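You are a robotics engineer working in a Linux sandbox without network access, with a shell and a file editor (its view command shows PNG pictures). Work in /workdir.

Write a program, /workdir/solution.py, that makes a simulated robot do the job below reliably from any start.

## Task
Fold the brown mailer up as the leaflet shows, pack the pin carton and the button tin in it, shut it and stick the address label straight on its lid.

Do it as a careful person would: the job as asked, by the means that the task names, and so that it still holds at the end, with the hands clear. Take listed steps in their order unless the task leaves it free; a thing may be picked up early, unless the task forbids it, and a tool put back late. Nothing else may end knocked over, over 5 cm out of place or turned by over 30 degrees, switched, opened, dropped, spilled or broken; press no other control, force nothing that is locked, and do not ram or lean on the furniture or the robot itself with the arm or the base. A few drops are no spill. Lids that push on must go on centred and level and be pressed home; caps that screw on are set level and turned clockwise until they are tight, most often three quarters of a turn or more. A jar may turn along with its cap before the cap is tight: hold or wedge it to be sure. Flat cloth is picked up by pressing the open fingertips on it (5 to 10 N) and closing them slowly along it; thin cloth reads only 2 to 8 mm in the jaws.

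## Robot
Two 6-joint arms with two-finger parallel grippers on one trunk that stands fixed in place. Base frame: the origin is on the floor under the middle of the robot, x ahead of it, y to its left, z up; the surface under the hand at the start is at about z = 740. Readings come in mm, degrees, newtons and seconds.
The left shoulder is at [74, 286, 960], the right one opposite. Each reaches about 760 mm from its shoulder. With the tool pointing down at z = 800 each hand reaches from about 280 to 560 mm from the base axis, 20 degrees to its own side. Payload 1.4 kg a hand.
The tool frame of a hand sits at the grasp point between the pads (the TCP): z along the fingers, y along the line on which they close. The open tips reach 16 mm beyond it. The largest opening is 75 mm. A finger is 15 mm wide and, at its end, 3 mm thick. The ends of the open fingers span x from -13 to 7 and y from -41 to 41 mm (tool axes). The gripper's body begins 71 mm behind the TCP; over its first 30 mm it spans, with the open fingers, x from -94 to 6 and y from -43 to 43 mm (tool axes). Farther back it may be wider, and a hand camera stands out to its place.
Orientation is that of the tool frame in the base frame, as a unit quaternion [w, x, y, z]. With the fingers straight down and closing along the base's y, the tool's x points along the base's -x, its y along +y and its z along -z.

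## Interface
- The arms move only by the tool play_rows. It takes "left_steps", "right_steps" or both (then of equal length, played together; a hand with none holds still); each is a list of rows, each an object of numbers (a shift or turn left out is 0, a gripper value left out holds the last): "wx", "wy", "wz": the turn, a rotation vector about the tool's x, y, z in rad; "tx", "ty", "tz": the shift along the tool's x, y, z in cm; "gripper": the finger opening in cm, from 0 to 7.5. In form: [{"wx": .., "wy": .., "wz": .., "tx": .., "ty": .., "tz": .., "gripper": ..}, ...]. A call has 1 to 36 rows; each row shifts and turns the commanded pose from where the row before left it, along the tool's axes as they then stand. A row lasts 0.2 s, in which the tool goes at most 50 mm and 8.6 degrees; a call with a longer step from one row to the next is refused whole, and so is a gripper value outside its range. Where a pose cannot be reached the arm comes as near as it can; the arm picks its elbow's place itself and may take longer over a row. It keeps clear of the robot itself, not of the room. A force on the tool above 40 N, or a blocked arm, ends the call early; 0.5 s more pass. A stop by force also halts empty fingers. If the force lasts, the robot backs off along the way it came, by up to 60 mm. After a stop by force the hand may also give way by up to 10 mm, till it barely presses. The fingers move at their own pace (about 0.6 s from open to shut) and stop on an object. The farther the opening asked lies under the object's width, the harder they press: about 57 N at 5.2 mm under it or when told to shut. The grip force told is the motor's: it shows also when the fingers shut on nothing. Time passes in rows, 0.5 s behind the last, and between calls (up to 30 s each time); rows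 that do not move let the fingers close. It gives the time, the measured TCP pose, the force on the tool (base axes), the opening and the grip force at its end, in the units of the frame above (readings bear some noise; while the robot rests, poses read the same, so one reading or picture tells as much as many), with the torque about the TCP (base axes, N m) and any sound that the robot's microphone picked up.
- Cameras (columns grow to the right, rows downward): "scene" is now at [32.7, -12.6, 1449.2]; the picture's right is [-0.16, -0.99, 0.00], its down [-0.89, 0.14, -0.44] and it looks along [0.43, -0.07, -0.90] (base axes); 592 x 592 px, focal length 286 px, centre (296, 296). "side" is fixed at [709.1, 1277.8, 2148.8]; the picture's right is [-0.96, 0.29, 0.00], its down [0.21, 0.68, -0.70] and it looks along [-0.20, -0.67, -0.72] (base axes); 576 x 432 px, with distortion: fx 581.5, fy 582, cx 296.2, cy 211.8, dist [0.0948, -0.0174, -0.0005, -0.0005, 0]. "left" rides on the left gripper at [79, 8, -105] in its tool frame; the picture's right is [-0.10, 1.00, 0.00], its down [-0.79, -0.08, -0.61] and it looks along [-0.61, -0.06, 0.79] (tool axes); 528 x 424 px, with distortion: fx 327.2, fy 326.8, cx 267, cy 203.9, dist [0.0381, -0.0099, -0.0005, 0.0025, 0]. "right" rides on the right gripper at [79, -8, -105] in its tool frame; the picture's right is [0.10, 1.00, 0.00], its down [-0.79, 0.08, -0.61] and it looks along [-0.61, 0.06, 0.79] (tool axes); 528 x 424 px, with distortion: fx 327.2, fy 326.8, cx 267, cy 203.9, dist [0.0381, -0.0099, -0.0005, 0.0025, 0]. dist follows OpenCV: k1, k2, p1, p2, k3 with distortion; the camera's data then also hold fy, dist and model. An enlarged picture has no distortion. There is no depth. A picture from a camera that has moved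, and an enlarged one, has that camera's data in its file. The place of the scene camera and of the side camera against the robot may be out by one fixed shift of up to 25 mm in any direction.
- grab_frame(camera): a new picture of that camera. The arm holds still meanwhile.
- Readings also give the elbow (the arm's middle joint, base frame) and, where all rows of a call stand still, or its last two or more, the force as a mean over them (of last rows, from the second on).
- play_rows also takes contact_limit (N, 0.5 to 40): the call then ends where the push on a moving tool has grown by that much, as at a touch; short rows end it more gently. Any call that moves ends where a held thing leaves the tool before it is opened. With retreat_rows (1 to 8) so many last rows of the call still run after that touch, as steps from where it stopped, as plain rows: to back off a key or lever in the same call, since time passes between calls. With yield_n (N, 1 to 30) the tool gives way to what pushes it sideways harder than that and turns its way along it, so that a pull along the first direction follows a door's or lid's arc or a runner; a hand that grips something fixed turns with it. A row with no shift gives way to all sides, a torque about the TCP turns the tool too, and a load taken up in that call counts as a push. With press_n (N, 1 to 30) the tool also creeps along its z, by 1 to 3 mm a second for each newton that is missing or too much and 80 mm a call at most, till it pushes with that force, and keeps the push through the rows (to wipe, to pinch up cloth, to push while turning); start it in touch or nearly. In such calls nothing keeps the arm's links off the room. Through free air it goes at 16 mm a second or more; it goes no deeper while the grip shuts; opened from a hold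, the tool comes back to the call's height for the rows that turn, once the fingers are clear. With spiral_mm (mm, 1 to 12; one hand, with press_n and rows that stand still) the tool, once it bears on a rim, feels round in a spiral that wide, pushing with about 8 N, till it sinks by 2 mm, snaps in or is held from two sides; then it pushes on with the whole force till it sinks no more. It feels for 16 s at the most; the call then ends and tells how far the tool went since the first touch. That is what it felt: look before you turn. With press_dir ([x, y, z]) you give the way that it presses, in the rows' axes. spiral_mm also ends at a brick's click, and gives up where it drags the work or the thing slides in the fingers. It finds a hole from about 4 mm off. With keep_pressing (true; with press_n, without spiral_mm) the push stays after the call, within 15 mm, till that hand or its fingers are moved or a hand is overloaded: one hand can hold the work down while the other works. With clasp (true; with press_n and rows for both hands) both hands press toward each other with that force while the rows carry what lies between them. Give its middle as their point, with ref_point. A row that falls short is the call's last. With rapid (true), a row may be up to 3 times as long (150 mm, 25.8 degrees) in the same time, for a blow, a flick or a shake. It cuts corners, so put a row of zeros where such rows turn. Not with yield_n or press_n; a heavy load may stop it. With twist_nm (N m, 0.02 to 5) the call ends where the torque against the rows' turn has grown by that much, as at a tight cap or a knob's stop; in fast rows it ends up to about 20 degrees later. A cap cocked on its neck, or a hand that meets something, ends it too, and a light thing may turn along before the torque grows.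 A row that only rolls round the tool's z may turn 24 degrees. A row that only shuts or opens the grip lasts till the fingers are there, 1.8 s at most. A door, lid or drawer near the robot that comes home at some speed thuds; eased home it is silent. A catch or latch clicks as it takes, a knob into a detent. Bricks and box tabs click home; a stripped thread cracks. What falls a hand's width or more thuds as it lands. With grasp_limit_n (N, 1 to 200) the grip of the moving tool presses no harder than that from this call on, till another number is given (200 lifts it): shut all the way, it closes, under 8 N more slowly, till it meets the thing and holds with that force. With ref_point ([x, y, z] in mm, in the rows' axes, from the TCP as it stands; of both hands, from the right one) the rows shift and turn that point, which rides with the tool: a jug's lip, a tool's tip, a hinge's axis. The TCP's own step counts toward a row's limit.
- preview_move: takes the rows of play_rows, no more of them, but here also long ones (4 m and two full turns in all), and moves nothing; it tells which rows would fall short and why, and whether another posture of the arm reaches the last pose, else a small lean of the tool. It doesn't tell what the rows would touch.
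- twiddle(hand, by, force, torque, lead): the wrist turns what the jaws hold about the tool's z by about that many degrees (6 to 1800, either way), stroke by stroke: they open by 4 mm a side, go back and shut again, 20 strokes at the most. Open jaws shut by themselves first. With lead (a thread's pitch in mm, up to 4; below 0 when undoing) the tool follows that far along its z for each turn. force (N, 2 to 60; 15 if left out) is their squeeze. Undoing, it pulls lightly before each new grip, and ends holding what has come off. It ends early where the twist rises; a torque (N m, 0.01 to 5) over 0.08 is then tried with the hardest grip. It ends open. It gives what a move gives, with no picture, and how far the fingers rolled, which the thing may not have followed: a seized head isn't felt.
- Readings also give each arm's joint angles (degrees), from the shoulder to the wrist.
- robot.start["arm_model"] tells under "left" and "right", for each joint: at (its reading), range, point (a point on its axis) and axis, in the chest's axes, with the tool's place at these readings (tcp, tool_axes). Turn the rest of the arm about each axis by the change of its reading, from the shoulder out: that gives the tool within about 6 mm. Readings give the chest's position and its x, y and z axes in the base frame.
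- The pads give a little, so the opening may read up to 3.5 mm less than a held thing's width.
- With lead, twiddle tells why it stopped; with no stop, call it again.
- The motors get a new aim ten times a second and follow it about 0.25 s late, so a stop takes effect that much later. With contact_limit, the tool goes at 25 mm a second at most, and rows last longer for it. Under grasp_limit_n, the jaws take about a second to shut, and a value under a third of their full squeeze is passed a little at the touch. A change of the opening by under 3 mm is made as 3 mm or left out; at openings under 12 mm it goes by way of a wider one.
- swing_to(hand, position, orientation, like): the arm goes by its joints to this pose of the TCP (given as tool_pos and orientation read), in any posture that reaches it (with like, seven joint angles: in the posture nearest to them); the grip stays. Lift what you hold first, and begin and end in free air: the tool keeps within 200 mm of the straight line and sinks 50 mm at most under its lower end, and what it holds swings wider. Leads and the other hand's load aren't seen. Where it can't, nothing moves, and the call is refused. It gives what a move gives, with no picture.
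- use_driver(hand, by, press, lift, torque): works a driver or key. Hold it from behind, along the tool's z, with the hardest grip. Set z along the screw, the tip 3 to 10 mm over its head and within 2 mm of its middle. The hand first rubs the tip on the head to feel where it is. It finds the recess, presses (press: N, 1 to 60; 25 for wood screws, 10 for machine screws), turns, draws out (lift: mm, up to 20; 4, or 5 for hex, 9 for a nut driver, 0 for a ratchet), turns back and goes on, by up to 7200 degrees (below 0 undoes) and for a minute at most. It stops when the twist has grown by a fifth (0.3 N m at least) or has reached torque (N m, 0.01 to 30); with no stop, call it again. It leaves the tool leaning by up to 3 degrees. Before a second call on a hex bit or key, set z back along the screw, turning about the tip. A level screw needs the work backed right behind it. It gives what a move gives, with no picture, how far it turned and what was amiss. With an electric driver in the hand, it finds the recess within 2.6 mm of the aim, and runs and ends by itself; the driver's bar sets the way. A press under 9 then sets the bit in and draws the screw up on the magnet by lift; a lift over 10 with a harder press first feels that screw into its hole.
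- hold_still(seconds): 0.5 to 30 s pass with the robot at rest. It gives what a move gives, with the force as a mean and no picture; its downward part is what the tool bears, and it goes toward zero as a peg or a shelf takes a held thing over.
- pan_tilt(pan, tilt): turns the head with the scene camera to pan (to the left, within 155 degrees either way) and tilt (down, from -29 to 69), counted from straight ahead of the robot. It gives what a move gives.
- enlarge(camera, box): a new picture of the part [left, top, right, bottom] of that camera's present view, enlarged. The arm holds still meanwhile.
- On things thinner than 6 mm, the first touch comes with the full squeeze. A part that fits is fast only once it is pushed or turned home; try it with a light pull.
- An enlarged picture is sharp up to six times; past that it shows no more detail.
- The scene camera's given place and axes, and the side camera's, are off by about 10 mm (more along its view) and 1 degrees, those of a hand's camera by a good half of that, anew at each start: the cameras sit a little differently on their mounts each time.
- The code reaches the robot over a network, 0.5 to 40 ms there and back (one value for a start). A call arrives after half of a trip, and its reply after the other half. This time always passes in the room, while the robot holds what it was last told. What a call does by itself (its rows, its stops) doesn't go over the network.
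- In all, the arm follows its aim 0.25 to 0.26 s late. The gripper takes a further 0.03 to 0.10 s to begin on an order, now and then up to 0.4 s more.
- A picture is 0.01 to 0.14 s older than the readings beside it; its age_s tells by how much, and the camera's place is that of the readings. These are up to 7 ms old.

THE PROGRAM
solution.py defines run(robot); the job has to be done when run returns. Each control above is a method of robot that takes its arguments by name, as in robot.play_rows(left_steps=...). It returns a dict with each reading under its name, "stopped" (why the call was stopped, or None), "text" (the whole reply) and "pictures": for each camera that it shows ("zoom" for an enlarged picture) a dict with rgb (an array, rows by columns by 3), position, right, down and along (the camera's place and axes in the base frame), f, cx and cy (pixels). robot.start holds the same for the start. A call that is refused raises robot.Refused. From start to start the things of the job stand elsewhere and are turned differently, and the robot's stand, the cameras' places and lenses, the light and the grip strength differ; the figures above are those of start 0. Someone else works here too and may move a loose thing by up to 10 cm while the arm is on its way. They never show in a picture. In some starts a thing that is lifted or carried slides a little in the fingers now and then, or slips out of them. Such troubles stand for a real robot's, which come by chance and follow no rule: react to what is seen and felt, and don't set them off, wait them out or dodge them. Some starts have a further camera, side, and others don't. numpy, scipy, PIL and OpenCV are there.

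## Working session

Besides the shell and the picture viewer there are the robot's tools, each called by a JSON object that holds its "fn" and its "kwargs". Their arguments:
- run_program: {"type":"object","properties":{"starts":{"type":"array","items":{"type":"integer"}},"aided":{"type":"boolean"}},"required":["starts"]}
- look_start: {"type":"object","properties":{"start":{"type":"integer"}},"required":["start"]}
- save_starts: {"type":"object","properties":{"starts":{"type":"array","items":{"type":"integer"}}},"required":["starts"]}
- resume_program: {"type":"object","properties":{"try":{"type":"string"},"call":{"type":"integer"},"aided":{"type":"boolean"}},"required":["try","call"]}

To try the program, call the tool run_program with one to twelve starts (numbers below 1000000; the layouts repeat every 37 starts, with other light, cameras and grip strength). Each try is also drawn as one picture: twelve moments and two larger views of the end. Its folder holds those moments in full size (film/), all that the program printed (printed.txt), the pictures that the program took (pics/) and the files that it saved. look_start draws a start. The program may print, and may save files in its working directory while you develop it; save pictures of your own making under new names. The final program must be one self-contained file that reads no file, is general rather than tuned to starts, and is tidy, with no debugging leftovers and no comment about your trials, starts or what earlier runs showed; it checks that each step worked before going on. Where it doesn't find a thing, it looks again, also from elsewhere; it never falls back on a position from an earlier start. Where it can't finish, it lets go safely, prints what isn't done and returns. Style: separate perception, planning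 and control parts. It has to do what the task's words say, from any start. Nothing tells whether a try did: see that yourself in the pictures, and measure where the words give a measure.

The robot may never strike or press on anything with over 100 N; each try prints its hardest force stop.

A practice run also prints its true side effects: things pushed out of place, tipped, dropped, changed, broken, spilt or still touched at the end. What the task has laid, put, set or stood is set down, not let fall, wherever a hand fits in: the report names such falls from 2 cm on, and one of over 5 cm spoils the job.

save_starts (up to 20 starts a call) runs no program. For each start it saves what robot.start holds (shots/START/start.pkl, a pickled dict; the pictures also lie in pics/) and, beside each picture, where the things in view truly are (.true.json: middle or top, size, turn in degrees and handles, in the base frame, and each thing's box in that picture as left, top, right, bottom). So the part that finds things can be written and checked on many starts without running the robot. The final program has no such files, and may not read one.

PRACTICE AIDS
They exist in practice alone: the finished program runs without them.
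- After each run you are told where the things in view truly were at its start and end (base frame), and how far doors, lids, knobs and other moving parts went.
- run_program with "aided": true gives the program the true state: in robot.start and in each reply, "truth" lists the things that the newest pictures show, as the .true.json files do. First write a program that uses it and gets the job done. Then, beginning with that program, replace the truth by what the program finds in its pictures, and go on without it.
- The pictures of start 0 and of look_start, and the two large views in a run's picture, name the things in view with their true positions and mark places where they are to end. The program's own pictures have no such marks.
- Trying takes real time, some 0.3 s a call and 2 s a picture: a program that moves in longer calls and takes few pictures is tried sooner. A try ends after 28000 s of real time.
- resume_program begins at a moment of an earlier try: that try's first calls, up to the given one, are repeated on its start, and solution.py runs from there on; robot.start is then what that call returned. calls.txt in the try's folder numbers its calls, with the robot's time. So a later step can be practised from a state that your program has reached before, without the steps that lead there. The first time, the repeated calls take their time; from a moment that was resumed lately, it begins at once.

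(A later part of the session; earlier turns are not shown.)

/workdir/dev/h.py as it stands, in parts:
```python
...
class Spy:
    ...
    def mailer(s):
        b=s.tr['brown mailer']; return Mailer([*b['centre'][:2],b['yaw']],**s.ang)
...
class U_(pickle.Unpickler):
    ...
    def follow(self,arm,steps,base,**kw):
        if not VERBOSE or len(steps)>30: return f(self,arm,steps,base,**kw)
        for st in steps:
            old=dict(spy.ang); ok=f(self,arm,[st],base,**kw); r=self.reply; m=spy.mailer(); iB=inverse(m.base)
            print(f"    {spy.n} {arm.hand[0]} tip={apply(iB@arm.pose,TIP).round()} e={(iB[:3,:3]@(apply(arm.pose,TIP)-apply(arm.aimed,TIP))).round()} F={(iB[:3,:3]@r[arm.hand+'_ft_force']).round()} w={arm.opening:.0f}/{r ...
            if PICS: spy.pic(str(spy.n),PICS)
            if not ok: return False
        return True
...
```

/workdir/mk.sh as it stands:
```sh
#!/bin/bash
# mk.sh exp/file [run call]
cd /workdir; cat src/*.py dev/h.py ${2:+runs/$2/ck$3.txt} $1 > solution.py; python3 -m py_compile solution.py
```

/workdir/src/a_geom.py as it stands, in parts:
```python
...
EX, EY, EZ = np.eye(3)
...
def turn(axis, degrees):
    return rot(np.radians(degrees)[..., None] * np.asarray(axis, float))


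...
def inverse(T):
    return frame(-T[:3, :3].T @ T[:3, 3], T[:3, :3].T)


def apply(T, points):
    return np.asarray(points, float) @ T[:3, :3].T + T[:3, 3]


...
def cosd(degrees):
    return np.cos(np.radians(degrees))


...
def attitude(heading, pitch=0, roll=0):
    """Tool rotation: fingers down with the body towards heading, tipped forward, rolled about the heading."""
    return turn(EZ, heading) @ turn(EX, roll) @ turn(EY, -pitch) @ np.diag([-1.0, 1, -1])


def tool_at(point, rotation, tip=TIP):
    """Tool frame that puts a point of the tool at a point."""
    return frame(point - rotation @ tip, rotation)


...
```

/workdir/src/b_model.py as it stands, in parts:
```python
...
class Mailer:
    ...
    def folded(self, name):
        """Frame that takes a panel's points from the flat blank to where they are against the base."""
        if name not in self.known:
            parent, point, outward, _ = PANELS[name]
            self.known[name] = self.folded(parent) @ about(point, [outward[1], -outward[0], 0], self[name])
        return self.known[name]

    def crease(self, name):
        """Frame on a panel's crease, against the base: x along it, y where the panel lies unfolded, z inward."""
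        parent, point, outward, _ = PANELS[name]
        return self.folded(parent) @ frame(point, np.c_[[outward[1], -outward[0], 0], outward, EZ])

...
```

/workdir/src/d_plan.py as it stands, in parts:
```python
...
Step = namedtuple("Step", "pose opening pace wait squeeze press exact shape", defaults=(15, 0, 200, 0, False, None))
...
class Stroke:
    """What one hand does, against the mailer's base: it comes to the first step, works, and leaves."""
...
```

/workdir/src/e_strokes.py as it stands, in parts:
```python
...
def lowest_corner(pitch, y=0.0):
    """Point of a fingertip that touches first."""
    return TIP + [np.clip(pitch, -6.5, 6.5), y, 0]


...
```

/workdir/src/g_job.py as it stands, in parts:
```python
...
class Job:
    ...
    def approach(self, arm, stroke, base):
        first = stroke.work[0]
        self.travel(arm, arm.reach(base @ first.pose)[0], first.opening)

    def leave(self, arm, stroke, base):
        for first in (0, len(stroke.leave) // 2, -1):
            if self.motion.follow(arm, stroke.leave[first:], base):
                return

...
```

```bash
cd /workdir && cat src/e_strokes.py src/f_control.py
```

```text
# =========================================================================== planning: the strokes

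SET = 0.58  # share of a held fold that a crease keeps
# Where along its crease, and how far out, a flat flap has a free edge.
EDGES = {"front": list(product((-65, -35, 35, 65), [57.6])), "back": [(-109, 55.3), (109, 55.3)],
         **dict.fromkeys(("innerL", "innerR"), list(product((-42, 0, 42), [57.1])))}
# Where along its crease and how far out a raised flap can be pinched, with the hand's heading and pitch.
GRIPS = {"front": list(product((-110, -55, 55, 110), [32], (0, 180), (0, 25, 45))),
         "back": [(x, 38, heading, pitch) for x, heading in ((-122, 0), (122, 180)) for pitch in (46, 50, 54)],
         **dict.fromkeys(("innerL", "innerR"), list(product([0], [32], (0, 180), (0, 25, 45))))}


def lowest_corner(pitch, y=0.0):
    """Point of a fingertip that touches first."""
    return TIP + [np.clip(pitch, -6.5, 6.5), y, 0]


def over_flap(degrees, radius, x=0.0):
    """Point of a crease's frame that lies on the flap when it is folded that far."""
    return np.array([x, radius * cosd(degrees), radius * sind(degrees)])


def presses(mailer):
    """Ways to hold the mailer down with two spread fingertips."""
    spots = [("base", x, 0) for x in (0, -30, 30, -50, 50)] + [("lid", 0, 150), ("front", 0, -70), ("back", 0, 80)]
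    spots += [("outerL", -125, 0), ("outerR", 125, 0), ("innerL", -175, 0), ("innerR", 175, 0)]
    flat = [solid for name, solid in zip(PANELS, mailer.solids) if mailer.lies_flat(name)]
    strokes = []
    for (name, x, y), heading, pitch in product(spots, range(0, 360, 30), (8, 22, 35)):
        R, tip = attitude(heading, pitch), lowest_corner(pitch)
        tips = np.array([x, y, 0]) + np.outer([-38, 38], R[:, 1])
        if mailer.lies_flat(name) and np.min([solid.distance(tips) for solid in flat], 0).max() <= 0:
            def at(z, back=0):
                return tool_at(np.array([x, y, z]) - back * R[:, 2], R, tip)
            above = Step(at(25, 50), 62, 25)
            strokes.append(Stroke([above, Step(at(7), 62, 25), Step(at(4), 62, 5, 0.8, press=6)], [Step(at(12), 62, 8), above],
                                  tips, (), -np.hypot(x, y) / 20))
    return roomy(strokes, mailer)


def side_grips(mailer):
    """Ways to hold the mailer by a finished side wall."""
    strokes = []
    for (letter, x), heading, pitch in product((("L", -89.9), ("R", 89.9)), (90, -90), (0, 15, 28, 40)):
        if mailer["inner" + letter] + mailer["top" + letter] > 170:
            R = attitude(heading, pitch)
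            above, on = (tool_at(np.array([x, -10, 34]) - back * R[:, 2], R) for back in (85, 0))
            strokes.append(Stroke([Step(above, 36), Step(on, 36), Step(on, 0, squeeze=25)],
                                  [Step(on, 36), Step(above, 36)], (), side_panels(letter), 10))
    return roomy(strokes, mailer)


def holds(mailer):
    return side_grips(mailer) + presses(mailer)


def handles(mailer):
    """Ways to take the mailer by a wall that is off the table."""
    strokes = side_grips(mailer)
    for name in GRIPS:
        if mailer[name] > 25 and mailer.lies_flat(PANELS[name][0]):
            strokes += pinch_folds(mailer, name, {max(mailer[name], 60), 90}, wait=0)
    return strokes


def lifts(mailer, name, tops):
    """Ways to raise a low flap: one fingertip stands at its crease, the other takes its edge, and the hand rolls."""
    C, now = mailer.crease(name), max(mailer[name], 0)
    strokes = []
    for (x, length), heading, pitch, top in product(EDGES[name], (0, 180), (0, 10, 20), tops):
        span, inner = length * cosd(now) + 2, -cosd(heading) / 2

        def at(roll, z, opening, y=-3):
            R = turn(EX, roll) @ attitude(heading, pitch)
            return C @ tool_at(np.array([x, y, z]), R, lowest_corner(pitch, inner * opening))
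        wide, kept = span + 8, mailer.but(**{name: SET * (now + top)})
        work = [Step(at(-2.3, 60, wide, -5), wide), Step(at(-2.3, 7, wide, -5), wide, 20, exact=True),
                Step(at(-2.3, 2, wide, -5), wide, 3, 0.4, press=12), Step(at(-2.3, 2, span), span - 15, 3, 0.4, 6, 12)]
        work += [Step(at(roll, 2, span - 3), span - 15, 8, squeeze=6, press=12 - roll / 8,
                      shape=mailer.but(**{name: now + roll})) for roll in np.linspace(0, top, 4)[1:]]
        work[-1] = work[-1]._replace(wait=5)
        loose = min(75, span + 20)
        leave = [Step(at(top, 6, loose, -6), loose, 5, shape=kept), Step(at(top - 15, 25, loose, -6), loose, shape=kept),
                 Step(at(top - 30, 75, loose, -6), loose, 20, shape=kept)]
        strokes.append(Stroke(work, leave, apply(C, [x, -3, 0]), hanging_on(name), top - pitch / 2))
    return roomy(strokes, mailer)


def pinch_folds(mailer, name, tops, wait=8):
    """Ways to take a flap by its faces, fold it on, and hold it there while the crease takes its set."""
    C, now = mailer.crease(name), mailer[name]
    reach = 90 if any(abs(mailer[each]) > 15 for each in hanging_on(name)[1:] if "ear" in each) else 140
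    strokes = []
    for top in tops:
        kept = max(now, SET * top)
        angles = np.r_[np.linspace(now, top, 9), np.linspace(top, kept if wait else top, 5)[1:]]
        shapes = [mailer.but(**{name: angle}) for angle in angles]
        for x, radius, heading, pitch in (grip for grip in GRIPS[name] if abs(grip[0]) < reach):
            def at(shape, opening, back=0, **options):
                R = turn(EX, shape[name] - 90) @ attitude(heading, pitch)
                spot = over_flap(shape[name], radius, x) - back * R[:, 2]
                return Step(C @ tool_at(spot, R), opening, shape=shape, **options)
            work = [at(mailer, 36, 70), at(mailer, 25, exact=True), at(mailer, 0, wait=0.2)]
            work += [at(shape, 0) for shape in shapes[1:8]] + [at(shapes[8], 0, wait=wait)]
            leave = [at(shape, 0) for shape in shapes[9:]] + [at(shapes[-1], 36, wait=0.2), at(shapes[-1], 36, 70)]
            strokes.append(Stroke(work, leave, (), hanging_on(name), top / 2))
    return roomy(strokes, mailer)


def ear_pushes(mailer, name, top):
    """Ways to sweep an ear of a standing wall inward with the shut fingers."""
    _, point, outward, _ = PANELS[name]
    side, end, now = outward[0], np.sign(point[1]), mailer[name]
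    angles = np.linspace(now, top, 7)
    shapes = [mailer.but(**{name: angle}) for angle in angles]
    kept = mailer.but(**{name: max(now, SET * top)})
    strokes = []
    for slant, swing, pitch in product(range(-60, 61, 15), (0, 30, 60), (25, 40, 54)):
        def at(shape, off, rise=0, radius=40, **options):
            R = attitude(90 + side * (90 - slant - swing * shape[name] / 135), pitch)
            spot = apply(shape.folded(name), [point[0] + side * radius, end * 84, -off])
            return Step(tool_at(spot + rise * (EZ - R[:, 2]) / 2, R), 0, **{"shape": shape, **options})
        work = [at(mailer, 26, 70), at(mailer, 26)]
        work += [at(shape, 5, radius=radius) for shape, radius in zip(shapes, np.linspace(40, 34, 7))]
        work[-1] = work[-1]._replace(wait=6)
        strokes.append(Stroke(work, [at(kept, 12), at(kept, 14, 70)], (), [name], -swing / 10))
    return roomy(strokes, mailer)


def roll_overs(mailer, letter):
    """Ways to scoop a side up, roll its inner wall over the ears, and squeeze that home against the outer wall."""
    side, names = 1 if letter == "R" else -1, [name + letter for name in ("outer", "top", "inner")]
    # The leading fingertip's x and z, the hand's roll and opening, and how the three creases then stand.
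    way = [(190, 3, 40, 0, (5, 3, 20)), (180, 35, 40, 0, (20, 8, 24)), (150, 68, 40, 20, (40, 16, 30)),
           (110, 82, 40, 50, (60, 24, 36)), (80, 78, 40, 52, (75, 33, 42)), (58, 63, 35, 48, (88, 42, 48)),
           (62, 42, 12, 36, (90, 60, 66)), (75, 28, 2, 22, (90, 80, 82)), (85, 20, 0, 10, (90, 90, 90))]
    shapes = [mailer.but(**dict(zip(names, row[-1]))) for row in way]
    total = sum(mailer[name] for name in names)
    inner = mailer.folded(names[2])
    entry = [apply(inner, [side * x, 0, -14]) * [side, 1, 1] for x in (232, 190)]
    strokes = []
    for pitch in (26, 34, 42):
        def at(x, z, roll, opening, shape, **options):
            R = attitude(90, pitch, side * roll)
            tip = lowest_corner(pitch, side * opening / 2)
            return Step(tool_at(np.array([side * x, -4, z]), R, tip), opening, shape=shape, **options)
        work = [at(entry[0][0] + 10, entry[0][2] + 50, 40, 0, mailer)]
        work += [at(x, max(z, 4), 40, 0, mailer, pace=10) for x, _, z in entry]
        work += [at(*row[:4], shape, pace=8) for row, shape in zip(way, shapes) if sum(row[-1]) > total + 20]
        work.append(work[-1]._replace(opening=0, wait=1.5))
        leave = [at(75, 22, 0, 30, shapes[-1]), at(75, 110, 0, 30, shapes[-1])]
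        strokes.append(Stroke(work, leave, (), side_panels(letter)))
    return roomy(strokes, mailer)


# =========================================================================== control: moving the arms

def eased(count):
    """Where, counted in rows of full pace, a move of so many rows is after each row if it starts and ends softly."""
    speeds = np.r_[0.2, 0.55, np.ones(max(0, count - 1)), 0.6, 0.28, 0.08]
    return np.cumsum(speeds) / speeds.sum() * count


class Motion:
    """Plays joint paths as rows, allowing for the joints' friction, and keeps the arms' state up to date."""

    DRAG = np.radians([0.05, 0.18, 0.15, 0.48, 0.52, 0.5])
    STIFFNESS = 400e3  # N mm for each radian of the first three joints

    def __init__(self, robot):
        self.robot = robot
        self.arms = [Arm(robot.start, hand) for hand in HANDS]
        self.command = {hand: tool_frame(robot.start, hand) for hand in HANDS}
        self.asked = {arm.hand: arm.opening for arm in self.arms}
        self.lead = {hand: np.zeros(6) for hand in HANDS}
        self.pressing = dict.fromkeys(HANDS, False)
        self.reply = robot.start

    def read(self, reply):
        """Take each arm's joint angles from the rounded readings of its joints and of its tool together."""
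        self.reply = reply
        for arm in self.arms:
            rough, told = np.radians(reply[arm.hand + "_joint angles"])[JOINTS], tool_frame(reply, arm.hand)
            T, points, axes = linkage(rough, arm.side)
            J = np.vstack([np.cross(axes, T[:3, 3] - points).T / 80, axes.T, np.eye(6)])
            miss = np.r_[(told[:3, 3] - T[:3, 3]) / 80, rotvec(told[:3, :3] @ T[:3, :3].T), np.zeros(6)]
            q = rough + np.linalg.lstsq(J, miss, rcond=None)[0]
            arm.way = np.clip(arm.way + (q - arm.q) / np.radians(0.2), -1, 1)
            arm.q, arm.opening = q, reply[arm.hand + "_gripper_width"]

    def rebase(self, arm):
        """After a stop the robot's command lies where the tool is."""
        hand = arm.hand
        self.command[hand], self.lead[hand] = tool_frame(self.reply, hand), np.zeros(6)
        self.asked[hand], self.pressing[hand], arm.aim = None, False, arm.q.copy()

    def recover_command(self, arm):
        """Pressing shifts the robot's command; the joints' torque and the wrist's bend tell where to."""
        T, points, axes = linkage(arm.q, arm.side)
        force, torque = (np.array(self.reply[arm.hand + key]) for key in ("_ft_force", "_torque"))
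        rotation = self.command[arm.hand][:3, :3]
        bend = -(np.cross(axes, T[:3, 3] - points) @ force + 1000 * axes @ torque) / self.STIFFNESS
        bend[3:] = np.linalg.lstsq(axes[3:].T, rotvec(rotation @ T[:3, :3].T) - bend[:3] @ axes[:3], rcond=0.05)[0]
        self.command[arm.hand] = frame(linkage(arm.q + bend, arm.side)[0][:3, 3], rotation)

    def trim(self, arm, share):
        """Put a share of a free arm's miss down to the robot's command lying elsewhere than thought."""
        told, aimed = linkage(np.array([arm.q, arm.aim]), arm.side)[0]
        command, twist = self.command[arm.hand], rotvec(told @ inverse(aimed))
        self.command[arm.hand] = frame(command[:3, 3] + share * (told - aimed)[:3, 3],
                                       rot(share * twist / 2) @ command[:3, :3])

    def row(self, arm, q, opening):
        hand, limit = arm.hand, np.radians(0.3)
        self.lead[hand] = np.clip(self.lead[hand] + 2 * (q - arm.aim), -self.DRAG, self.DRAG)
        goal = linkage(np.clip(q + self.lead[hand], LOW + limit, HIGH - limit), arm.side)[0]
        far, angle = gap(self.command[hand], goal)
        goal = blend(self.command[hand], goal, 1 / max(1, far / 49, angle / 8.4))
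        step = inverse(self.command[hand]) @ goal
        self.command[hand], arm.aim = goal, np.array(q)
        row = dict(zip(("wx", "wy", "wz", "tx", "ty", "tz"), map(float, np.r_[rotvec(step), step[:3, 3] / 10])))
        if opening is not None and opening != self.asked[hand]:
            self.asked[hand] = opening
            row["gripper"] = float(np.clip(opening / 10, 0, 7.5))
        return row

    def play(self, arm, track, **options):
        """Play a track of (joint readings, opening); False if the robot stopped early."""
        if self.pressing[arm.hand] and "press_n" not in options:
            self.recover_command(arm)
        self.pressing[arm.hand] = "press_n" in options
        size = int(np.ceil(len(track) / np.ceil(len(track) / 36)))
        for first in range(0, len(track), size):
            rows = [self.row(arm, *row) for row in track[first:first + size]]
            self.read(self.robot.play_rows(**{arm.hand + "_steps": rows}, **options))
            if self.reply["stopped"] or "is now the measured" in self.reply["text"]:
                self.rebase(arm)
                return False
        return True

    def glide(self, arm, rows, openings, wait=0, **options):
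        """Play rows of joint readings with a soft start and end; the fingers move by 4 mm or more at a time."""
        opening = arm.opening if self.asked[arm.hand] is None else self.asked[arm.hand]
        table = np.vstack([np.r_[arm.aim, opening], np.c_[rows, np.broadcast_to(openings, len(rows))]])
        track, last = [], table[-1, -1]
        for *q, wanted in np.transpose([np.interp(eased(len(rows)), range(len(table)), column) for column in table.T]):
            if abs(wanted - opening) >= 4 or abs(wanted - last) < 0.01:
                opening = last if abs(wanted - last) < 4 else wanted
            track.append((q, opening))
        return self.play(arm, track + track[-1:] * round(wait / 0.2), **options)

    def settle(self, arm, within=0.9):
        """Correct the command of an arm that stands in free air until its tool is where it was sent."""
        for _ in range(3):
            far, angle = gap(arm.aimed, arm.pose)
            if far < within and angle < 0.8:
                return
            self.trim(arm, 0.9)
            self.lead[arm.hand] = np.clip(self.lead[arm.hand] + (arm.aim - arm.q) / 2, -self.DRAG, self.DRAG)
            self.play(arm, [(arm.aim, None)] * 2)

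    def haul(self, arm, options):
        """Send a pressing hand beyond its aim until it has got there against the table's friction."""
        goal, q = arm.aimed, arm.aim
        for _ in range(4):
            shift = (goal - arm.pose)[:3, 3] * [1, 1, 0]
            twist = np.degrees(rotvec(goal @ inverse(arm.pose))[2])
            beyond = frame(arm.aimed[:3, 3] + shift, turn(EZ, twist) @ arm.aimed[:3, :3])
            rows, slack = arm.reach(between(arm.aimed, beyond, 6, 3))
            if norm(shift) + 2 * abs(twist) < 5 or slack.min() < -3 or gap(beyond, goal)[0] > 45:
                break
            if not self.play(arm, [(row, None) for row in rows], **options):
                return
        self.play(arm, [(q, None)] * 3, **options)

    def follow(self, arm, steps, base):
        """Take a hand through steps that are given against base; False if the robot stopped early."""
        def manner(step):
            return step.squeeze, step.press, step.press and tuple(step.pose[2, :3].round(1))

        poses, openings = [arm.aimed], [arm.opening if self.asked[arm.hand] is None else self.asked[arm.hand]]
        for step, following in zip(steps, steps[1:] + [None]):
            part = between(poses[-1], base @ step.pose, step.pace, 6)
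            poses += list(part)
            openings += list(np.linspace(openings[-1], step.opening, len(part) + 1)[1:])
            if following and manner(following) == manner(step) and not (step.wait or step.exact):
                continue
            rows, slack = arm.reach(np.array(poses[1:]))
            if slack.min() < -3:
                raise Trouble(f"the {arm.hand} arm cannot reach")
            options = {"grasp_limit_n": step.squeeze}
            if step.press:
                options.update(press_n=step.press, press_dir=(-unit(poses[0][2, :3] + poses[-1][2, :3])).tolist())
            if not self.glide(arm, rows, openings[1:], step.wait, **options):
                return False
            if step.exact:
                self.haul(arm, options) if step.press else self.settle(arm)
            poses, openings = poses[-1:], openings[-1:]
        return True
```

```bash
cd /workdir && cat src/g_job.py dev/h.py exp/t4.py exp/t1.py
```

```text
# =========================================================================== control: the job

class Job:
    """Does the steps one after the other, and looks after each whether it has worked."""

    def __init__(self, robot):
        self.motion = Motion(robot)
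        self.arms = self.motion.arms
        self.world = World()
        self.planner = Planner(self.world, self.arms)

    @property
    def mailer(self):
        return self.world.mailer

    def travel(self, arm, goal, opening, load=None):
        """Take an arm through free air to the joint readings goal."""
        for _ in range(3):
            if np.abs(goal - arm.aim).max() < 1e-3:
                return
            rows = self.planner.path(arm, goal, max(opening, arm.opening), load)
            if self.motion.glide(arm, rows, opening):
                return self.motion.trim(arm, 0.7)
        raise Trouble(f"the {arm.hand} arm is blocked")

    def park(self, arm):
        self.travel(arm, self.planner.parked(arm), 75)

    def approach(self, arm, stroke, base):
        first = stroke.work[0]
        self.travel(arm, arm.reach(base @ first.pose)[0], first.opening)

    def leave(self, arm, stroke, base):
        for first in (0, len(stroke.leave) // 2, -1):
            if self.motion.follow(arm, stroke.leave[first:], base):
                return

    def perform(self, plan):
        """Do a stroke, with the other hand holding the mailer or out of the way."""
        base = self.mailer.base
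        if plan.hold:
            self.park(plan.arm)
            self.approach(plan.helper, plan.hold, base)
            self.motion.follow(plan.helper, plan.hold.work[1:], base)
        else:
            self.park(self.planner.other(plan.arm))
        self.approach(plan.arm, plan.stroke, base)
        self.motion.follow(plan.arm, plan.stroke.work[1:], base)
        self.leave(plan.arm, plan.stroke, base)
        self.world.mailer = plan.stroke.leave[-1].shape or self.mailer
        if plan.hold:
            self.park(plan.arm)
            self.leave(plan.helper, plan.hold, base)

    def achieve(self, what, done, ways, tries=4):
        """Repeat the strokes that ways gives until done says so, sliding the mailer to where they can be made."""
        slides = 0
        while not done():
            if tries == 0 or slides > 12:
                raise Trouble(what + " did not work")
            strokes, holds = ways()
            plan = self.planner.here(strokes, holds)
            if plan:
                tries -= 1
                self.perform(plan)
            else:
                slides += 1
                drag = self.planner.shift(strokes, holds)
                if not drag:
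                    raise Trouble("there is no room on the table for " + what)
                plan, place = drag
                self.perform(plan)
                self.world.mailer = self.mailer.but(place)
            self.look()

    def raise_walls(self):
        for name in ("front", "back"):
            self.achieve(f"lifting the {name} wall", lambda: self.mailer[name] > 26,
                         lambda: (lifts(self.mailer, name, (60, 50)), ()), 6)
        for name, top in (("front", 150), ("back", 145)):
            self.achieve(f"folding the {name} wall", lambda: self.mailer[name] > 78,
                         lambda: (pinch_folds(self.mailer, name, [top]), ()))

    def turn_ears(self):
        for name in ("back_earR", "front_earR", "back_earL", "front_earL"):
            self.achieve("turning an ear in", lambda: self.mailer[name] > 68,
                         lambda: (ear_pushes(self.mailer, name, 138), holds(self.mailer)))

    def close_side(self, letter):
        def total():
            return sum(self.mailer[name + letter] for name in ("outer", "top", "inner"))
        self.achieve("lifting a side", lambda: total() > 11,
                     lambda: (lifts(self.mailer, "inner" + letter, (22, 27, 32, 37)), ()), 6)
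        self.achieve("rolling a side over", lambda: total() > 258,
                     lambda: (roll_overs(self.mailer, letter), holds(self.mailer)))

# ---- dev harness
import pickle,time,re,base64,zlib,io
np.set_printoptions(suppress=True,linewidth=200,precision=1)
CAL={1:([0.07,-0.01,0.36,3.23,0.05,-3.15,-0.43,0.37,0.23,6.5,1.9,3.8,26.9,-3.3,-2.],[0.01,-0.08,0.41,-1.35,-0.31,3.97,0.36,-0.06,0.21,-3.8,6.7,-0.1,9.3,-6.3,-0.1]),
9:([-0.15,0.01,-0.08,-1.3,-0.35,-0.18,0.01,0.24,0.24,-1.8,-2.9,-1.9,8.,-1.4,-0.5],[-0.79,-0.17,0.67,-0.85,-2.54,0.03,-0.2,-0.32,-0.17,-3.2,0.5,8.5,13.6,-4.9,-0.6]),
28:([0.46,0.14,-0.11,-2.08,-0.43,1.72,0.28,-0.09,-0.14,0.1,-2.5,1.3,7.5,4.9,0.8],[-0.04,-0.21,0.01,1.6,0.8,-2.35,-0.62,0.2,-0.08,5.2,-1.,-1.2,19.,2.5,-3.8])}
NM={'front wall':'front','back wall':'back','lid':'lid','tuck flap':'tuck'}
for a,b in (('left','L'),('right','R')):
    NM.update({a+' outer wall':'outer'+b,a+' wall top':'top'+b,a+' inner wall':'inner'+b,a+' back ear':'back_ear'+b,a+' front ear':'front_ear'+b,a+' lid wing':'wing'+b})
def sh(f): return ' '.join(f"{k.replace('front_ear','fe').replace('back_ear','be').replace('outer','o').replace('inner','i').replace('top','t').replace('wing','w')}={v:.0f}" for k,v in f.items() if abs(v)>1.5)
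class Spy:
    def __init__(s,r): s.r=r; s.start=r.start; s.n=0; s.tr={}; s.ang={}; s.note(r.start); s.ims=[]; s.cams={}; s.t=0
    def note(s,r):
        s.seen={}; s.t=r.get('time_s',getattr(s,'t',0))
        for t in r.get('truth',[]):
            s.tr[t['name']]=t
            if t['name'][13:] in NM: s.seen[NM[t['name'][13:]]]=t['now']
        s.ang.update(s.seen)
    def __getattr__(s,k):
        def f(**kw):
            s.n+=1; r=getattr(s.r,k)(**kw); s.note(r)
            if k=='play_rows':
                ex=[l for l in r['text'].split('\n') if l and not re.match(r'(left_|right_|time_s|chest|head|left joints|right joints|truth|stops so far)',l)]
                if ex: print('   !',s.n,str(ex)[:230])
            return r
        return f
    def mailer(s):
        b=s.tr['brown mailer']; return Mailer([*b['centre'][:2],b['yaw']],**s.ang)
    def pic(s,tag,cams=('scene','side'),c=None,rad=200):
        c=apply(s.mailer().base,[0,20,50]) if c is None else c
        for cam in cams:
            if cam in HANDS: im=s.grab_frame(camera=cam)['pictures'][cam]['rgb']
            else:
                if cam not in s.cams:
                    try: s.cams[cam]=s.grab_frame(camera=cam)['pictures'][cam]
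                    except Exception: s.cams[cam]=None
                p=s.cams[cam]
                if p is None: continue
                d=c-p['position'];z=d@p['along'];u=d@p['right']/z*p['f']+p['cx'];v=d@p['down']/z*p['f']+p['cy'];w=rad/z*p['f']
                im=s.enlarge(camera=cam,box=[int(u-w),int(v-w*.75),int(u+w),int(v+w*.75)])['pictures']['zoom']['rgb']
            im=cv2.cvtColor(im,cv2.COLOR_RGB2BGR);h=im.shape[0];k=min(h,int(im.shape[1]*.75));im=cv2.resize(im[(h-k)//2:(h+k)//2],(400,300),interpolation=cv2.INTER_AREA)
            cv2.putText(im,tag,(3,14),0,.5,(0,255,255),1);s.ims.append(im)
    def done(s):
        if s.ims:
            n=min(4,len(s.ims))
            ims=s.ims+[0*s.ims[0]]*(-len(s.ims)%n);cv2.imwrite('m.png',np.vstack([np.hstack(ims[i:i+n]) for i in range(0,len(ims),n)]))
class P_(pickle.Pickler):
    def persistent_id(s,o):
        if isinstance(o,Spy): return 'spy'
        if isinstance(o,type) and globals().get(o.__name__) is o and o.__module__==__name__: return o.__name__
class U_(pickle.Unpickler):
    def persistent_load(s,k): return s.spy if k=='spy' else globals()[k]
SUM=[]; QLOG=[]
def say(*a): print(*a); SUM.append(' '.join(map(str,a)))
STATE=None; VERBOSE=False; PICS=None
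def stepwise(mo,spy):
    f=Motion.follow
    def follow(self,arm,steps,base,**kw):
        if not VERBOSE or len(steps)>30: return f(self,arm,steps,base,**kw)
        for st in steps:
            old=dict(spy.ang); ok=f(self,arm,[st],base,**kw); r=self.reply; m=spy.mailer(); iB=inverse(m.base)
            print(f"    {spy.n} {arm.hand[0]} tip={apply(iB@arm.pose,TIP).round()} e={(iB[:3,:3]@(apply(arm.pose,TIP)-apply(arm.aimed,TIP))).round()} F={(iB[:3,:3]@r[arm.hand+'_ft_force']).round()} w={arm.opening:.0f}/{r[arm.hand+'_finger_force']:.0f} B={apply(inverse(base),m.base[:3,3])[:2].round()},{wrap(m.place[2]-bearing(base[:3,0])):.0f},{spy.tr['brown mailer']['tilt']}",sh({k:v for k,v in spy.seen.items() if abs(v-old.get(k,0))>1}))
            if PICS: spy.pic(str(spy.n),PICS)
            if not ok: return False
        return True
    Motion.follow=follow
class DevJob(Job):
    def save(s,tag=''):
        b=io.BytesIO(); r=s.motion.reply; s.motion.reply={k:v for k,v in r.items() if k!='pictures'}
        P_(b).dump((s.__dict__,s.spy.n,s.spy.tr,s.spy.ang)); open(f'ck{s.spy.n}.txt','w').write('STATE='+repr(base64.b64encode(zlib.compress(b.getvalue())))+'\n')
    def perform(s,plan,*a,**k):
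        T=plan.stroke.poses[0]; print(f"  do {plan.arm.hand} z={T[:3,2].round(1)} at={T[:3,3].round()} n={len(plan.stroke.steps)}",'hold '+str(plan.hold.poses[2][:3,3].round()) if plan.hold else '',f'cpu={time.process_time():.0f}')
        return Job.perform(s,plan,*a,**k)
class TruthJob(DevJob):
    def setup(s,start):
        for a,c in zip(s.arms,CAL[start]):
            a.offsets=np.radians(c[:6]); a.mount_error=np.r_[np.radians(c[6:9]),c[9:12]]; a.shift=np.array(c[12:]); a.LEAN=small_frame(np.radians([-.12,-.8,-.12,0,0,0]))
        tr=s.spy.tr; W=s.world
        for n in ('pin carton','button tin'):
            t=tr[n]; W.things[n]=Prism(level_frame([*t['centre'][:2],t['yaw']],748.5),rectangle(*t['size'][:2]),17)
        t=tr['address label']; W.things['feeder']=Prism(level_frame([*t['centre'][:2],t['yaw']],777.5)@frame([0,28,0]),rectangle(120,143),75)
        W.things['leaflet']=Prism(frame([790,30,880]),rectangle(60,420),280)
        W.edge=np.array([1,0,-320.]); W.mailer=s.spy.mailer()
    def look(s):
        for _ in range(1): s.spy.grab_frame(camera='scene')
        s.world.mailer=s.spy.mailer(); say(f"#{s.spy.n} t={s.spy.t:.0f}",s.mailer.place,sh(s.mailer.folds)); s.save()
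def run(robot):
    spy=Spy(robot); job=JOB(spy); job.spy=spy; t0=time.time(); stepwise(job.motion,spy)
    if STATE:
        u=U_(io.BytesIO(zlib.decompress(base64.b64decode(STATE)))); u.spy=spy
        d,spy.n,tr,ang=u.load(); job.__dict__.update(d); spy.tr={**tr,**spy.tr}; spy.ang={**ang,**spy.ang}
    try: main(job,spy)
    except Exception:
        import traceback; print(traceback.format_exc()[-400:] if 'Trouble' not in traceback.format_exc()[-100:] else traceback.format_exc()[-80:])
    spy.done(); print('real',round(time.time()-t0),'cpu',round(time.process_time()))
JOB=TruthJob
def main(j,spy):
    mo=j.motion; a=j.arms[1]
    for press,sq,x,y0 in ((12,6,109,-3),(12,12,109,-3),(12,12,100,-3)):
        m=j.world.mailer=spy.mailer(); B=m.base; name='back'; pitch=0; heading=180
        C=m.crease(name); span,inner=57.3,-cosd(heading)/2
        def at(roll,z,opening,y=y0): return C@tool_at(np.array([x,y,z]),turn(EX,roll)@attitude(heading,pitch),lowest_corner(pitch,inner*opening))
        wide=span+8; r0=-2.3
        st=Stroke([Step(at(r0,40,wide,-5),wide),Step(at(r0,7,wide,-5),wide,exact=True),Step(at(r0,2,wide,-5),wide,3,.4,press=press),Step(at(r0,2,span),span-15,3,.4,sq,press)]+[Step(at(r,2,span-3),span-15,8,0,sq,press) for r in (4,10,18,28)],[Step(at(0,40,wide),wide)])
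        j.approach(a,st,B); print(press,sq,x)
        for i,s in enumerate(st.work[1:]):
            mo.follow(a,[s],B); T=inverse(spy.mailer().base@C)@a.pose; r=mo.reply
            print(f" {apply(T,lowest_corner(pitch,inner*a.opening)).round(1)}{apply(T,lowest_corner(pitch,-inner*a.opening)).round(1)} F{(B[:3,:3].T@r[a.hand+'_ft_force']).round()} w{a.opening:.0f}/{r[a.hand+'_finger_force']:.0f}",sh(spy.seen))
            if i in (2,3,4,5): spy.pic(str(i),('side',),c=apply(B@C,[x,30,10]),rad=70)
        j.leave(a,st,B)
JOB=TruthJob
def main(j,spy):
    if not STATE: j.setup(28)
    j.raise_walls(); spy.pic('walls')
    j.turn_ears(); spy.pic('ears')
    j.close_side('R'); spy.pic('R')
    j.close_side('L'); spy.pic('L')
```

```bash
cd /workdir && cat runs/035_start28/printed.txt | cut -c1-200; grep '^#' runs/034_start28/printed.txt; cat exp/t3.py; cat dev/lib.py
```

```text
12 6 109
 [108.9  -4.8   7.1][109.   60.5   4.8] F[ 2. -2.  1.] w65/0 front=29
 [109.5  -5.2   0.5][109.6  60.   -2.1] F[-4.  3. 15.] w65/0 front=29
 [109.8  -4.6   0.3][109.8  55.7  -2.3] F[-5.  4. 10.] w60/6 front=29
 [110.8  -4.7  -0.4][110.9  55.6   4. ] F[-4.  3. 16.] w60/5 beR=7 back=6 front=29
 [112.3  -4.5   0.2][113.3  39.1   7.5] F[-1. -4. 13.] w44/1 front=29
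 [112.8  -4.6   0.2][113.3  34.7  12.6] F[-4. -2. 16.] w41/0 front=29
 [112.9  -5.6   1.1][113.   30.7  20.6] F[-1. -3. 12.] w41/0 front=29
12 12 109
 [109.6  -6.5   6.1][109.7  58.2   3.2] F[-0. -1. -2.] w65/0 front=29
 [110.   -6.4   0.1][110.1  58.2  -2.9] F[-5.  4. 14.] w65/0 front=29
 [108.7  -5.6  -0.1][108.7  53.7  -2.6] F[-5.  5. 11.] w59/9 front=29
 [110.3  -5.4  -0.5][110.4  53.6   3.7] F[-4.  3. 16.] w59/8 beR=6 back=7 front=29
 [111.   -0.5   0. ][110.9  44.2   8.2] F[ 0. -3. 13.] w46/0 front=29
 [111.    0.    0.2][110.6  40.5  13.5] F[-4. -3. 17.] w43/0 front=29
 [111.2   0.4   0.4][110.4  37.8  20.8] F[-3. -5. 15.] w43/0 front=29
12 12 100
 [99.7 -5.2  7.6][99.6 60.   5. ] F[-1.  0.  2.] w65/0 front=29
 [101.3  -7.    0.3][101.2  58.3  -2.7] F[-1. -1. 14.] w65/0 front=29
 [101.5  -6.9   0.1][101.4  55.5  -2.7] F[-1.  2. 11.] w62/10 front=29
 [102.7  -6.6  -0.7][102.6  55.2   4. ] F[-4.  4. 17.] w62/8 back=8 front=29
 [102.9  -1.4   0.1][102.9  49.    9. ] F[-3.  1. 15.] w51/0 front=29
 [104.6  -2.4   0.1][105.   37.8  12.8] F[-4. -2. 16.] w42/0 front=29
 [104.1  -3.2   0.6][104.2  34.   20.5] F[-3. -4. 15.] w42/0 front=29
real 84 cpu 1
#13 t=36 [398.   0. -99.] front=4
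#25 t=66 [ 392.    0. -101.] front=7
#34 t=93 [ 389.    0. -102.] front=9
#46 t=123 [ 390.    0. -103.] front=29
#58 t=154 [ 396.   -2. -102.] front=29
#67 t=182 [ 403.   -5. -102.] front=29
#77 t=211 [ 408.   -8. -102.] front=29
#88 t=241 [ 414.  -11. -101.] front=29 beR=3
#98 t=270 [ 420.  -14. -100.] front=29 beR=4
#110 t=301 [424. -16. -99.] front=29 back=3 beR=5
JOB=TruthJob
def main(j,spy):
    b=spy.tr['brown mailer']['centre'][0]; j.setup({403:28,483:1,393:9}[b]); mo=j.motion; rng=np.random.default_rng(int(b))
    for a in j.arms: j.park(a)
    for k in range(24):
        pitch=rng.choice([0,10,20]); r0=rng.choice([-2.3,-3.6]); press=int(rng.choice([5,8,12])); sq=int(rng.choice([5,9,14]))
        m=j.world.mailer=spy.mailer(); sts=[]
        for name,length in (('innerR',57.1),('innerL',57.1)):
          for heading in (0,180):
            C=m.crease(name); span,inner=length+2,-cosd(heading)/2
            def at(roll,z,opening,y=-2): return C@tool_at(np.array([0,y,z]),turn(EX,roll)@attitude(heading,pitch),lowest_corner(pitch,inner*opening))
            wide=span+8
            st=Stroke([Step(at(r0,40,wide,-5),wide),Step(at(r0,7,wide,-5),wide,exact=True),Step(at(r0,2,wide,-5),wide,3,.4,press=press),Step(at(r0,2,span),span-10,3,.4,sq,press),Step(at(8,2,span),span-10,3,0,sq,press),Step(at(20,2,span),span-10,5,0,sq,press),Step(at(0,2,span),span-10,15,0,sq,press)],[Step(at(0,40,wide),wide)],apply(C,[0,-3,0]),merit=rng.uniform(0,30)); st.name=name; st.inner=inner; sts.append(st)
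        p=j.planner.here(sts)
        if not p: continue
        a,st=p.arm,p.stroke; B=m.base
        j.park(j.planner.other(a)); j.approach(a,st,B); o=f"{a.hand[0]} p{pitch} r{r0} F{press} s{sq} a0={m[st.name]:.0f}:"
        for i,s in enumerate(st.work[1:]):
            mo.follow(a,[s],B); T=inverse(spy.mailer().base@m.crease(st.name))@a.pose; r=mo.reply
            if i in(1,2): o+=f" {apply(T,lowest_corner(pitch,st.inner*a.opening))[1:].round(1)}{apply(T,lowest_corner(pitch,-st.inner*a.opening))[1:].round(1)} F{r[a.hand+'_ft_force'][2]:.0f}"
            if i in(2,3,4): o+=f" w{a.opening:.0f}/{r[a.hand+'_finger_force']:.0f} <{spy.ang[st.name]:.0f}>"
        print(re.sub(' +',' ',o)); j.leave(a,st,B)
import sys,pickle,re,glob,json,time
for _f in sorted(glob.glob('/workdir/src/*.py')): exec(compile(open(_f).read(),_f,'exec'))
np.set_printoptions(suppress=True,linewidth=200,precision=1)
def layout(i):
    o={}
    for f in glob.glob(f'/workdir/shots/{i}/pics/*.true.json'):
        d=json.load(open(f)); d=d if isinstance(d,list) else d.get('things',d)
        for t in d: o[t['name']]=t
    return o
def shot(i): return pickle.load(open(f'/workdir/shots/{i}/start.pkl','rb'))
def offline(i,edge=300,leaf=760):
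    st=shot(i);tr=layout(i);W=World()
    for n in ('pin carton','button tin'):
        if n in tr: t=tr[n]; W.things[n]=Prism(level_frame([*t['centre'][:2],t['yaw']],748.5),rectangle(*t['size'][:2]),17)
    if 'address label' in tr: t=tr['address label']; W.things['feeder']=Prism(level_frame([*t['centre'][:2],t['yaw']],777.5)@frame([0,28,0]),rectangle(120,143),75)
    W.things['leaflet']=Prism(frame([leaf+30,30,880]),rectangle(60,420),280)
    W.edge=np.array([1,0,-float(edge)]); b=tr['brown mailer']; W.mailer=Mailer([*b['centre'][:2],b['yaw']])
    return W,Planner(W,[Arm(st,h) for h in HANDS])
def settle_plan(W,P,ways,say=True):
    for k in range(8):
        t=time.time();s,h=ways(W.mailer);p=P.here(s,h)
        if p:
            if say: print(' ok',p.arm.hand,p.stroke.poses[0][:3,2],p.stroke.poses[0][:3,3],W.mailer.place,'hold' if p.hold else '',p.hold.poses[2][:3,3] if p.hold else '',round(time.time()-t,1))
            return p
        p,pl=P.shift(s,h)
        if say: print('   drag',p.arm.hand,pl,'press' if p.stroke.work[-1].press else 'grip',round(time.time()-t,1))
        W.mailer=W.mailer.but(pl)
    raise Trouble('drags')
def selfcheck(st,m):
    out=[]
    for s,p in zip(st.steps,Arm.hand_balls(st.poses,st.openings)):
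        R=Arm.RADII[:len(p)]; sh=s.shape or m
        d=np.array([(so.distance(p)-R)+np.where((np.arange(len(p))<34)&(n in st.touches or sh.lies_flat(n)),999,0) for n,so in zip(PANELS,sh.solids)]); a,b=np.unravel_index(d.argmin(),d.shape)
        out.append(f"{d.min():.0f}:{list(PANELS)[a]}/{b}")
    return ' '.join(out)
```

View /workdir/runs/035_start28/m.png

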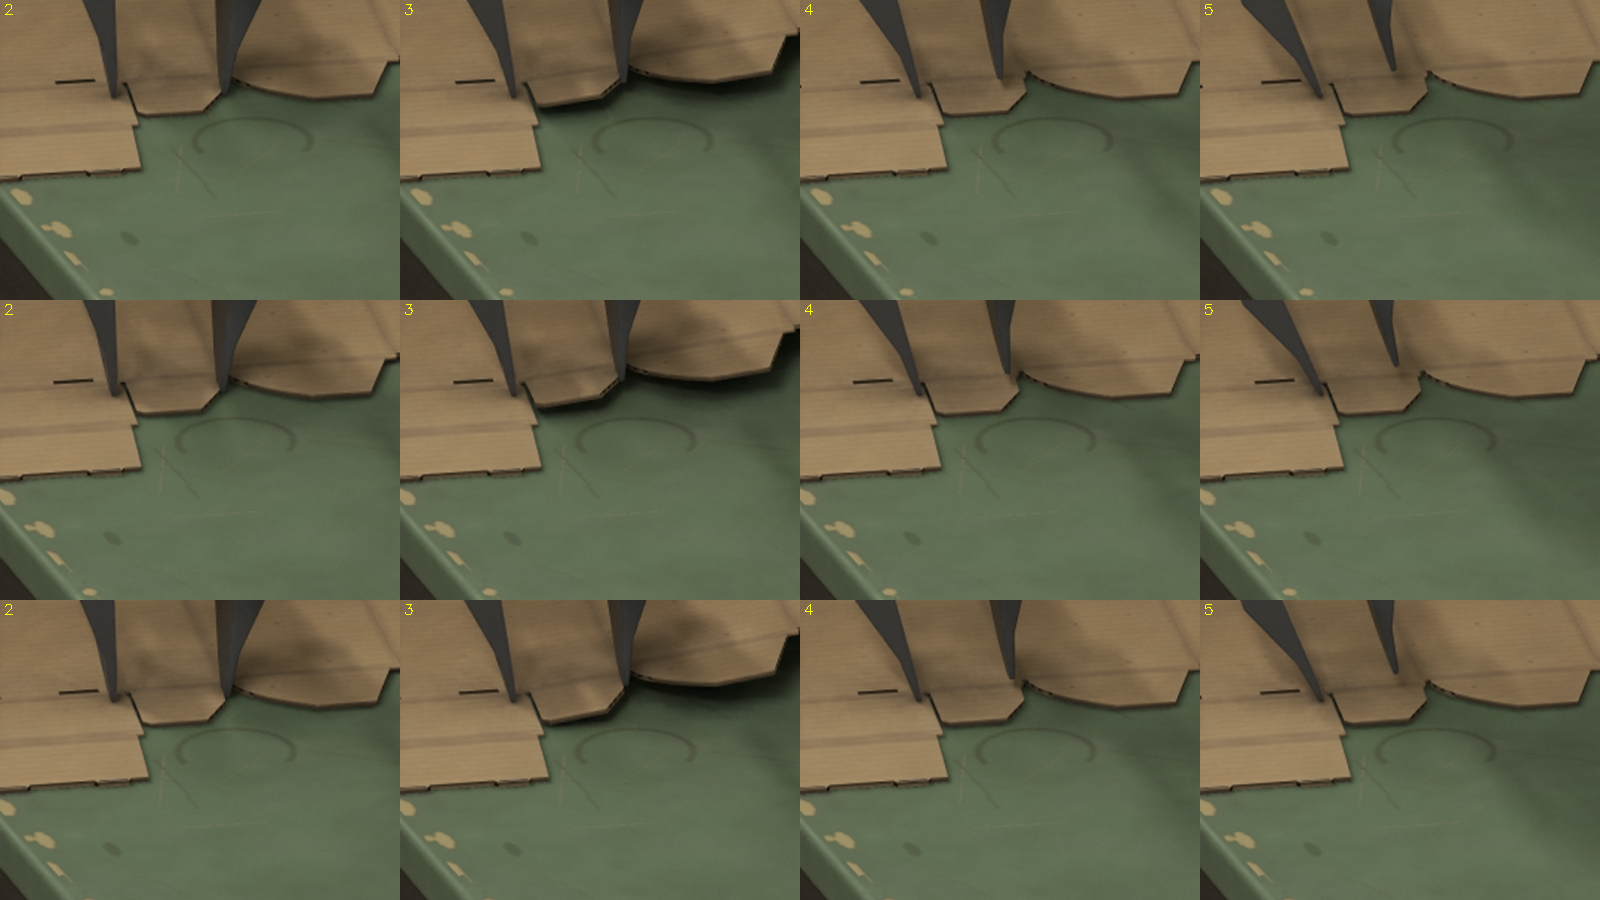

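```bash
cd /workdir && cat > exp/t4.py <<'E'
JOB=TruthJob
def main(j,spy):
    mo=j.motion; a=j.arms[1]
    for press,sq,x,rolls in ((12,6,102,(0,2,4,4,6,8,10)),(25,12,102,(0,2,4,4,6,8,10,14,20)),(25,12,102,(20,)),(12,6,102,(20,))):
        m=j.world.mailer=spy.mailer(); B=m.base; name='back'; pitch=0; heading=180; y0=-3
        C=m.crease(name); span,inner=57.3,-cosd(heading)/2
        def at(roll,z,opening,y=y0): return C@tool_at(np.array([x,y,z]),turn(EX,roll)@attitude(heading,pitch),lowest_corner(pitch,inner*opening))
        wide=span+8; r0=-2.3
        st=Stroke([Step(at(r0,40,wide,-5),wide),Step(at(r0,7,wide,-5),wide,exact=True),Step(at(r0,2,wide,-5),wide,3,.4,press=press),Step(at(r0,2,span),span-15,3,.4,sq,press)]+[Step(at(r,2,span-3),span-15,8,0,sq,press) for r in rolls],[Step(at(0,40,wide),wide)])
        j.approach(a,st,B); print(press,sq,x)
        for i,s in enumerate(st.work[1:]):
            mo.follow(a,[s],B); T=inverse(B@C)@a.pose; r=mo.reply
            if i>1: print(re.sub(' +',' ',f" {apply(T,lowest_corner(pitch,inner*a.opening)).round(1)}{apply(T,lowest_corner(pitch,-inner*a.opening)).round(1)} F{r[a.hand+'_ft_force'][2]:.0f} w{a.opening:.1f}/{r[a.hand+'_finger_force']:.0f} b={spy.ang['back']} e={spy.ang['back_earR']} z={apply(spy.mailer().folded('back_earR'),[x,109.5,0])[2]:.1f}"))
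            if a.opening<48: break
        j.leave(a,st,B)
E
./mk.sh exp/t4.py 034_start28 46
```

```text
(no output)
```

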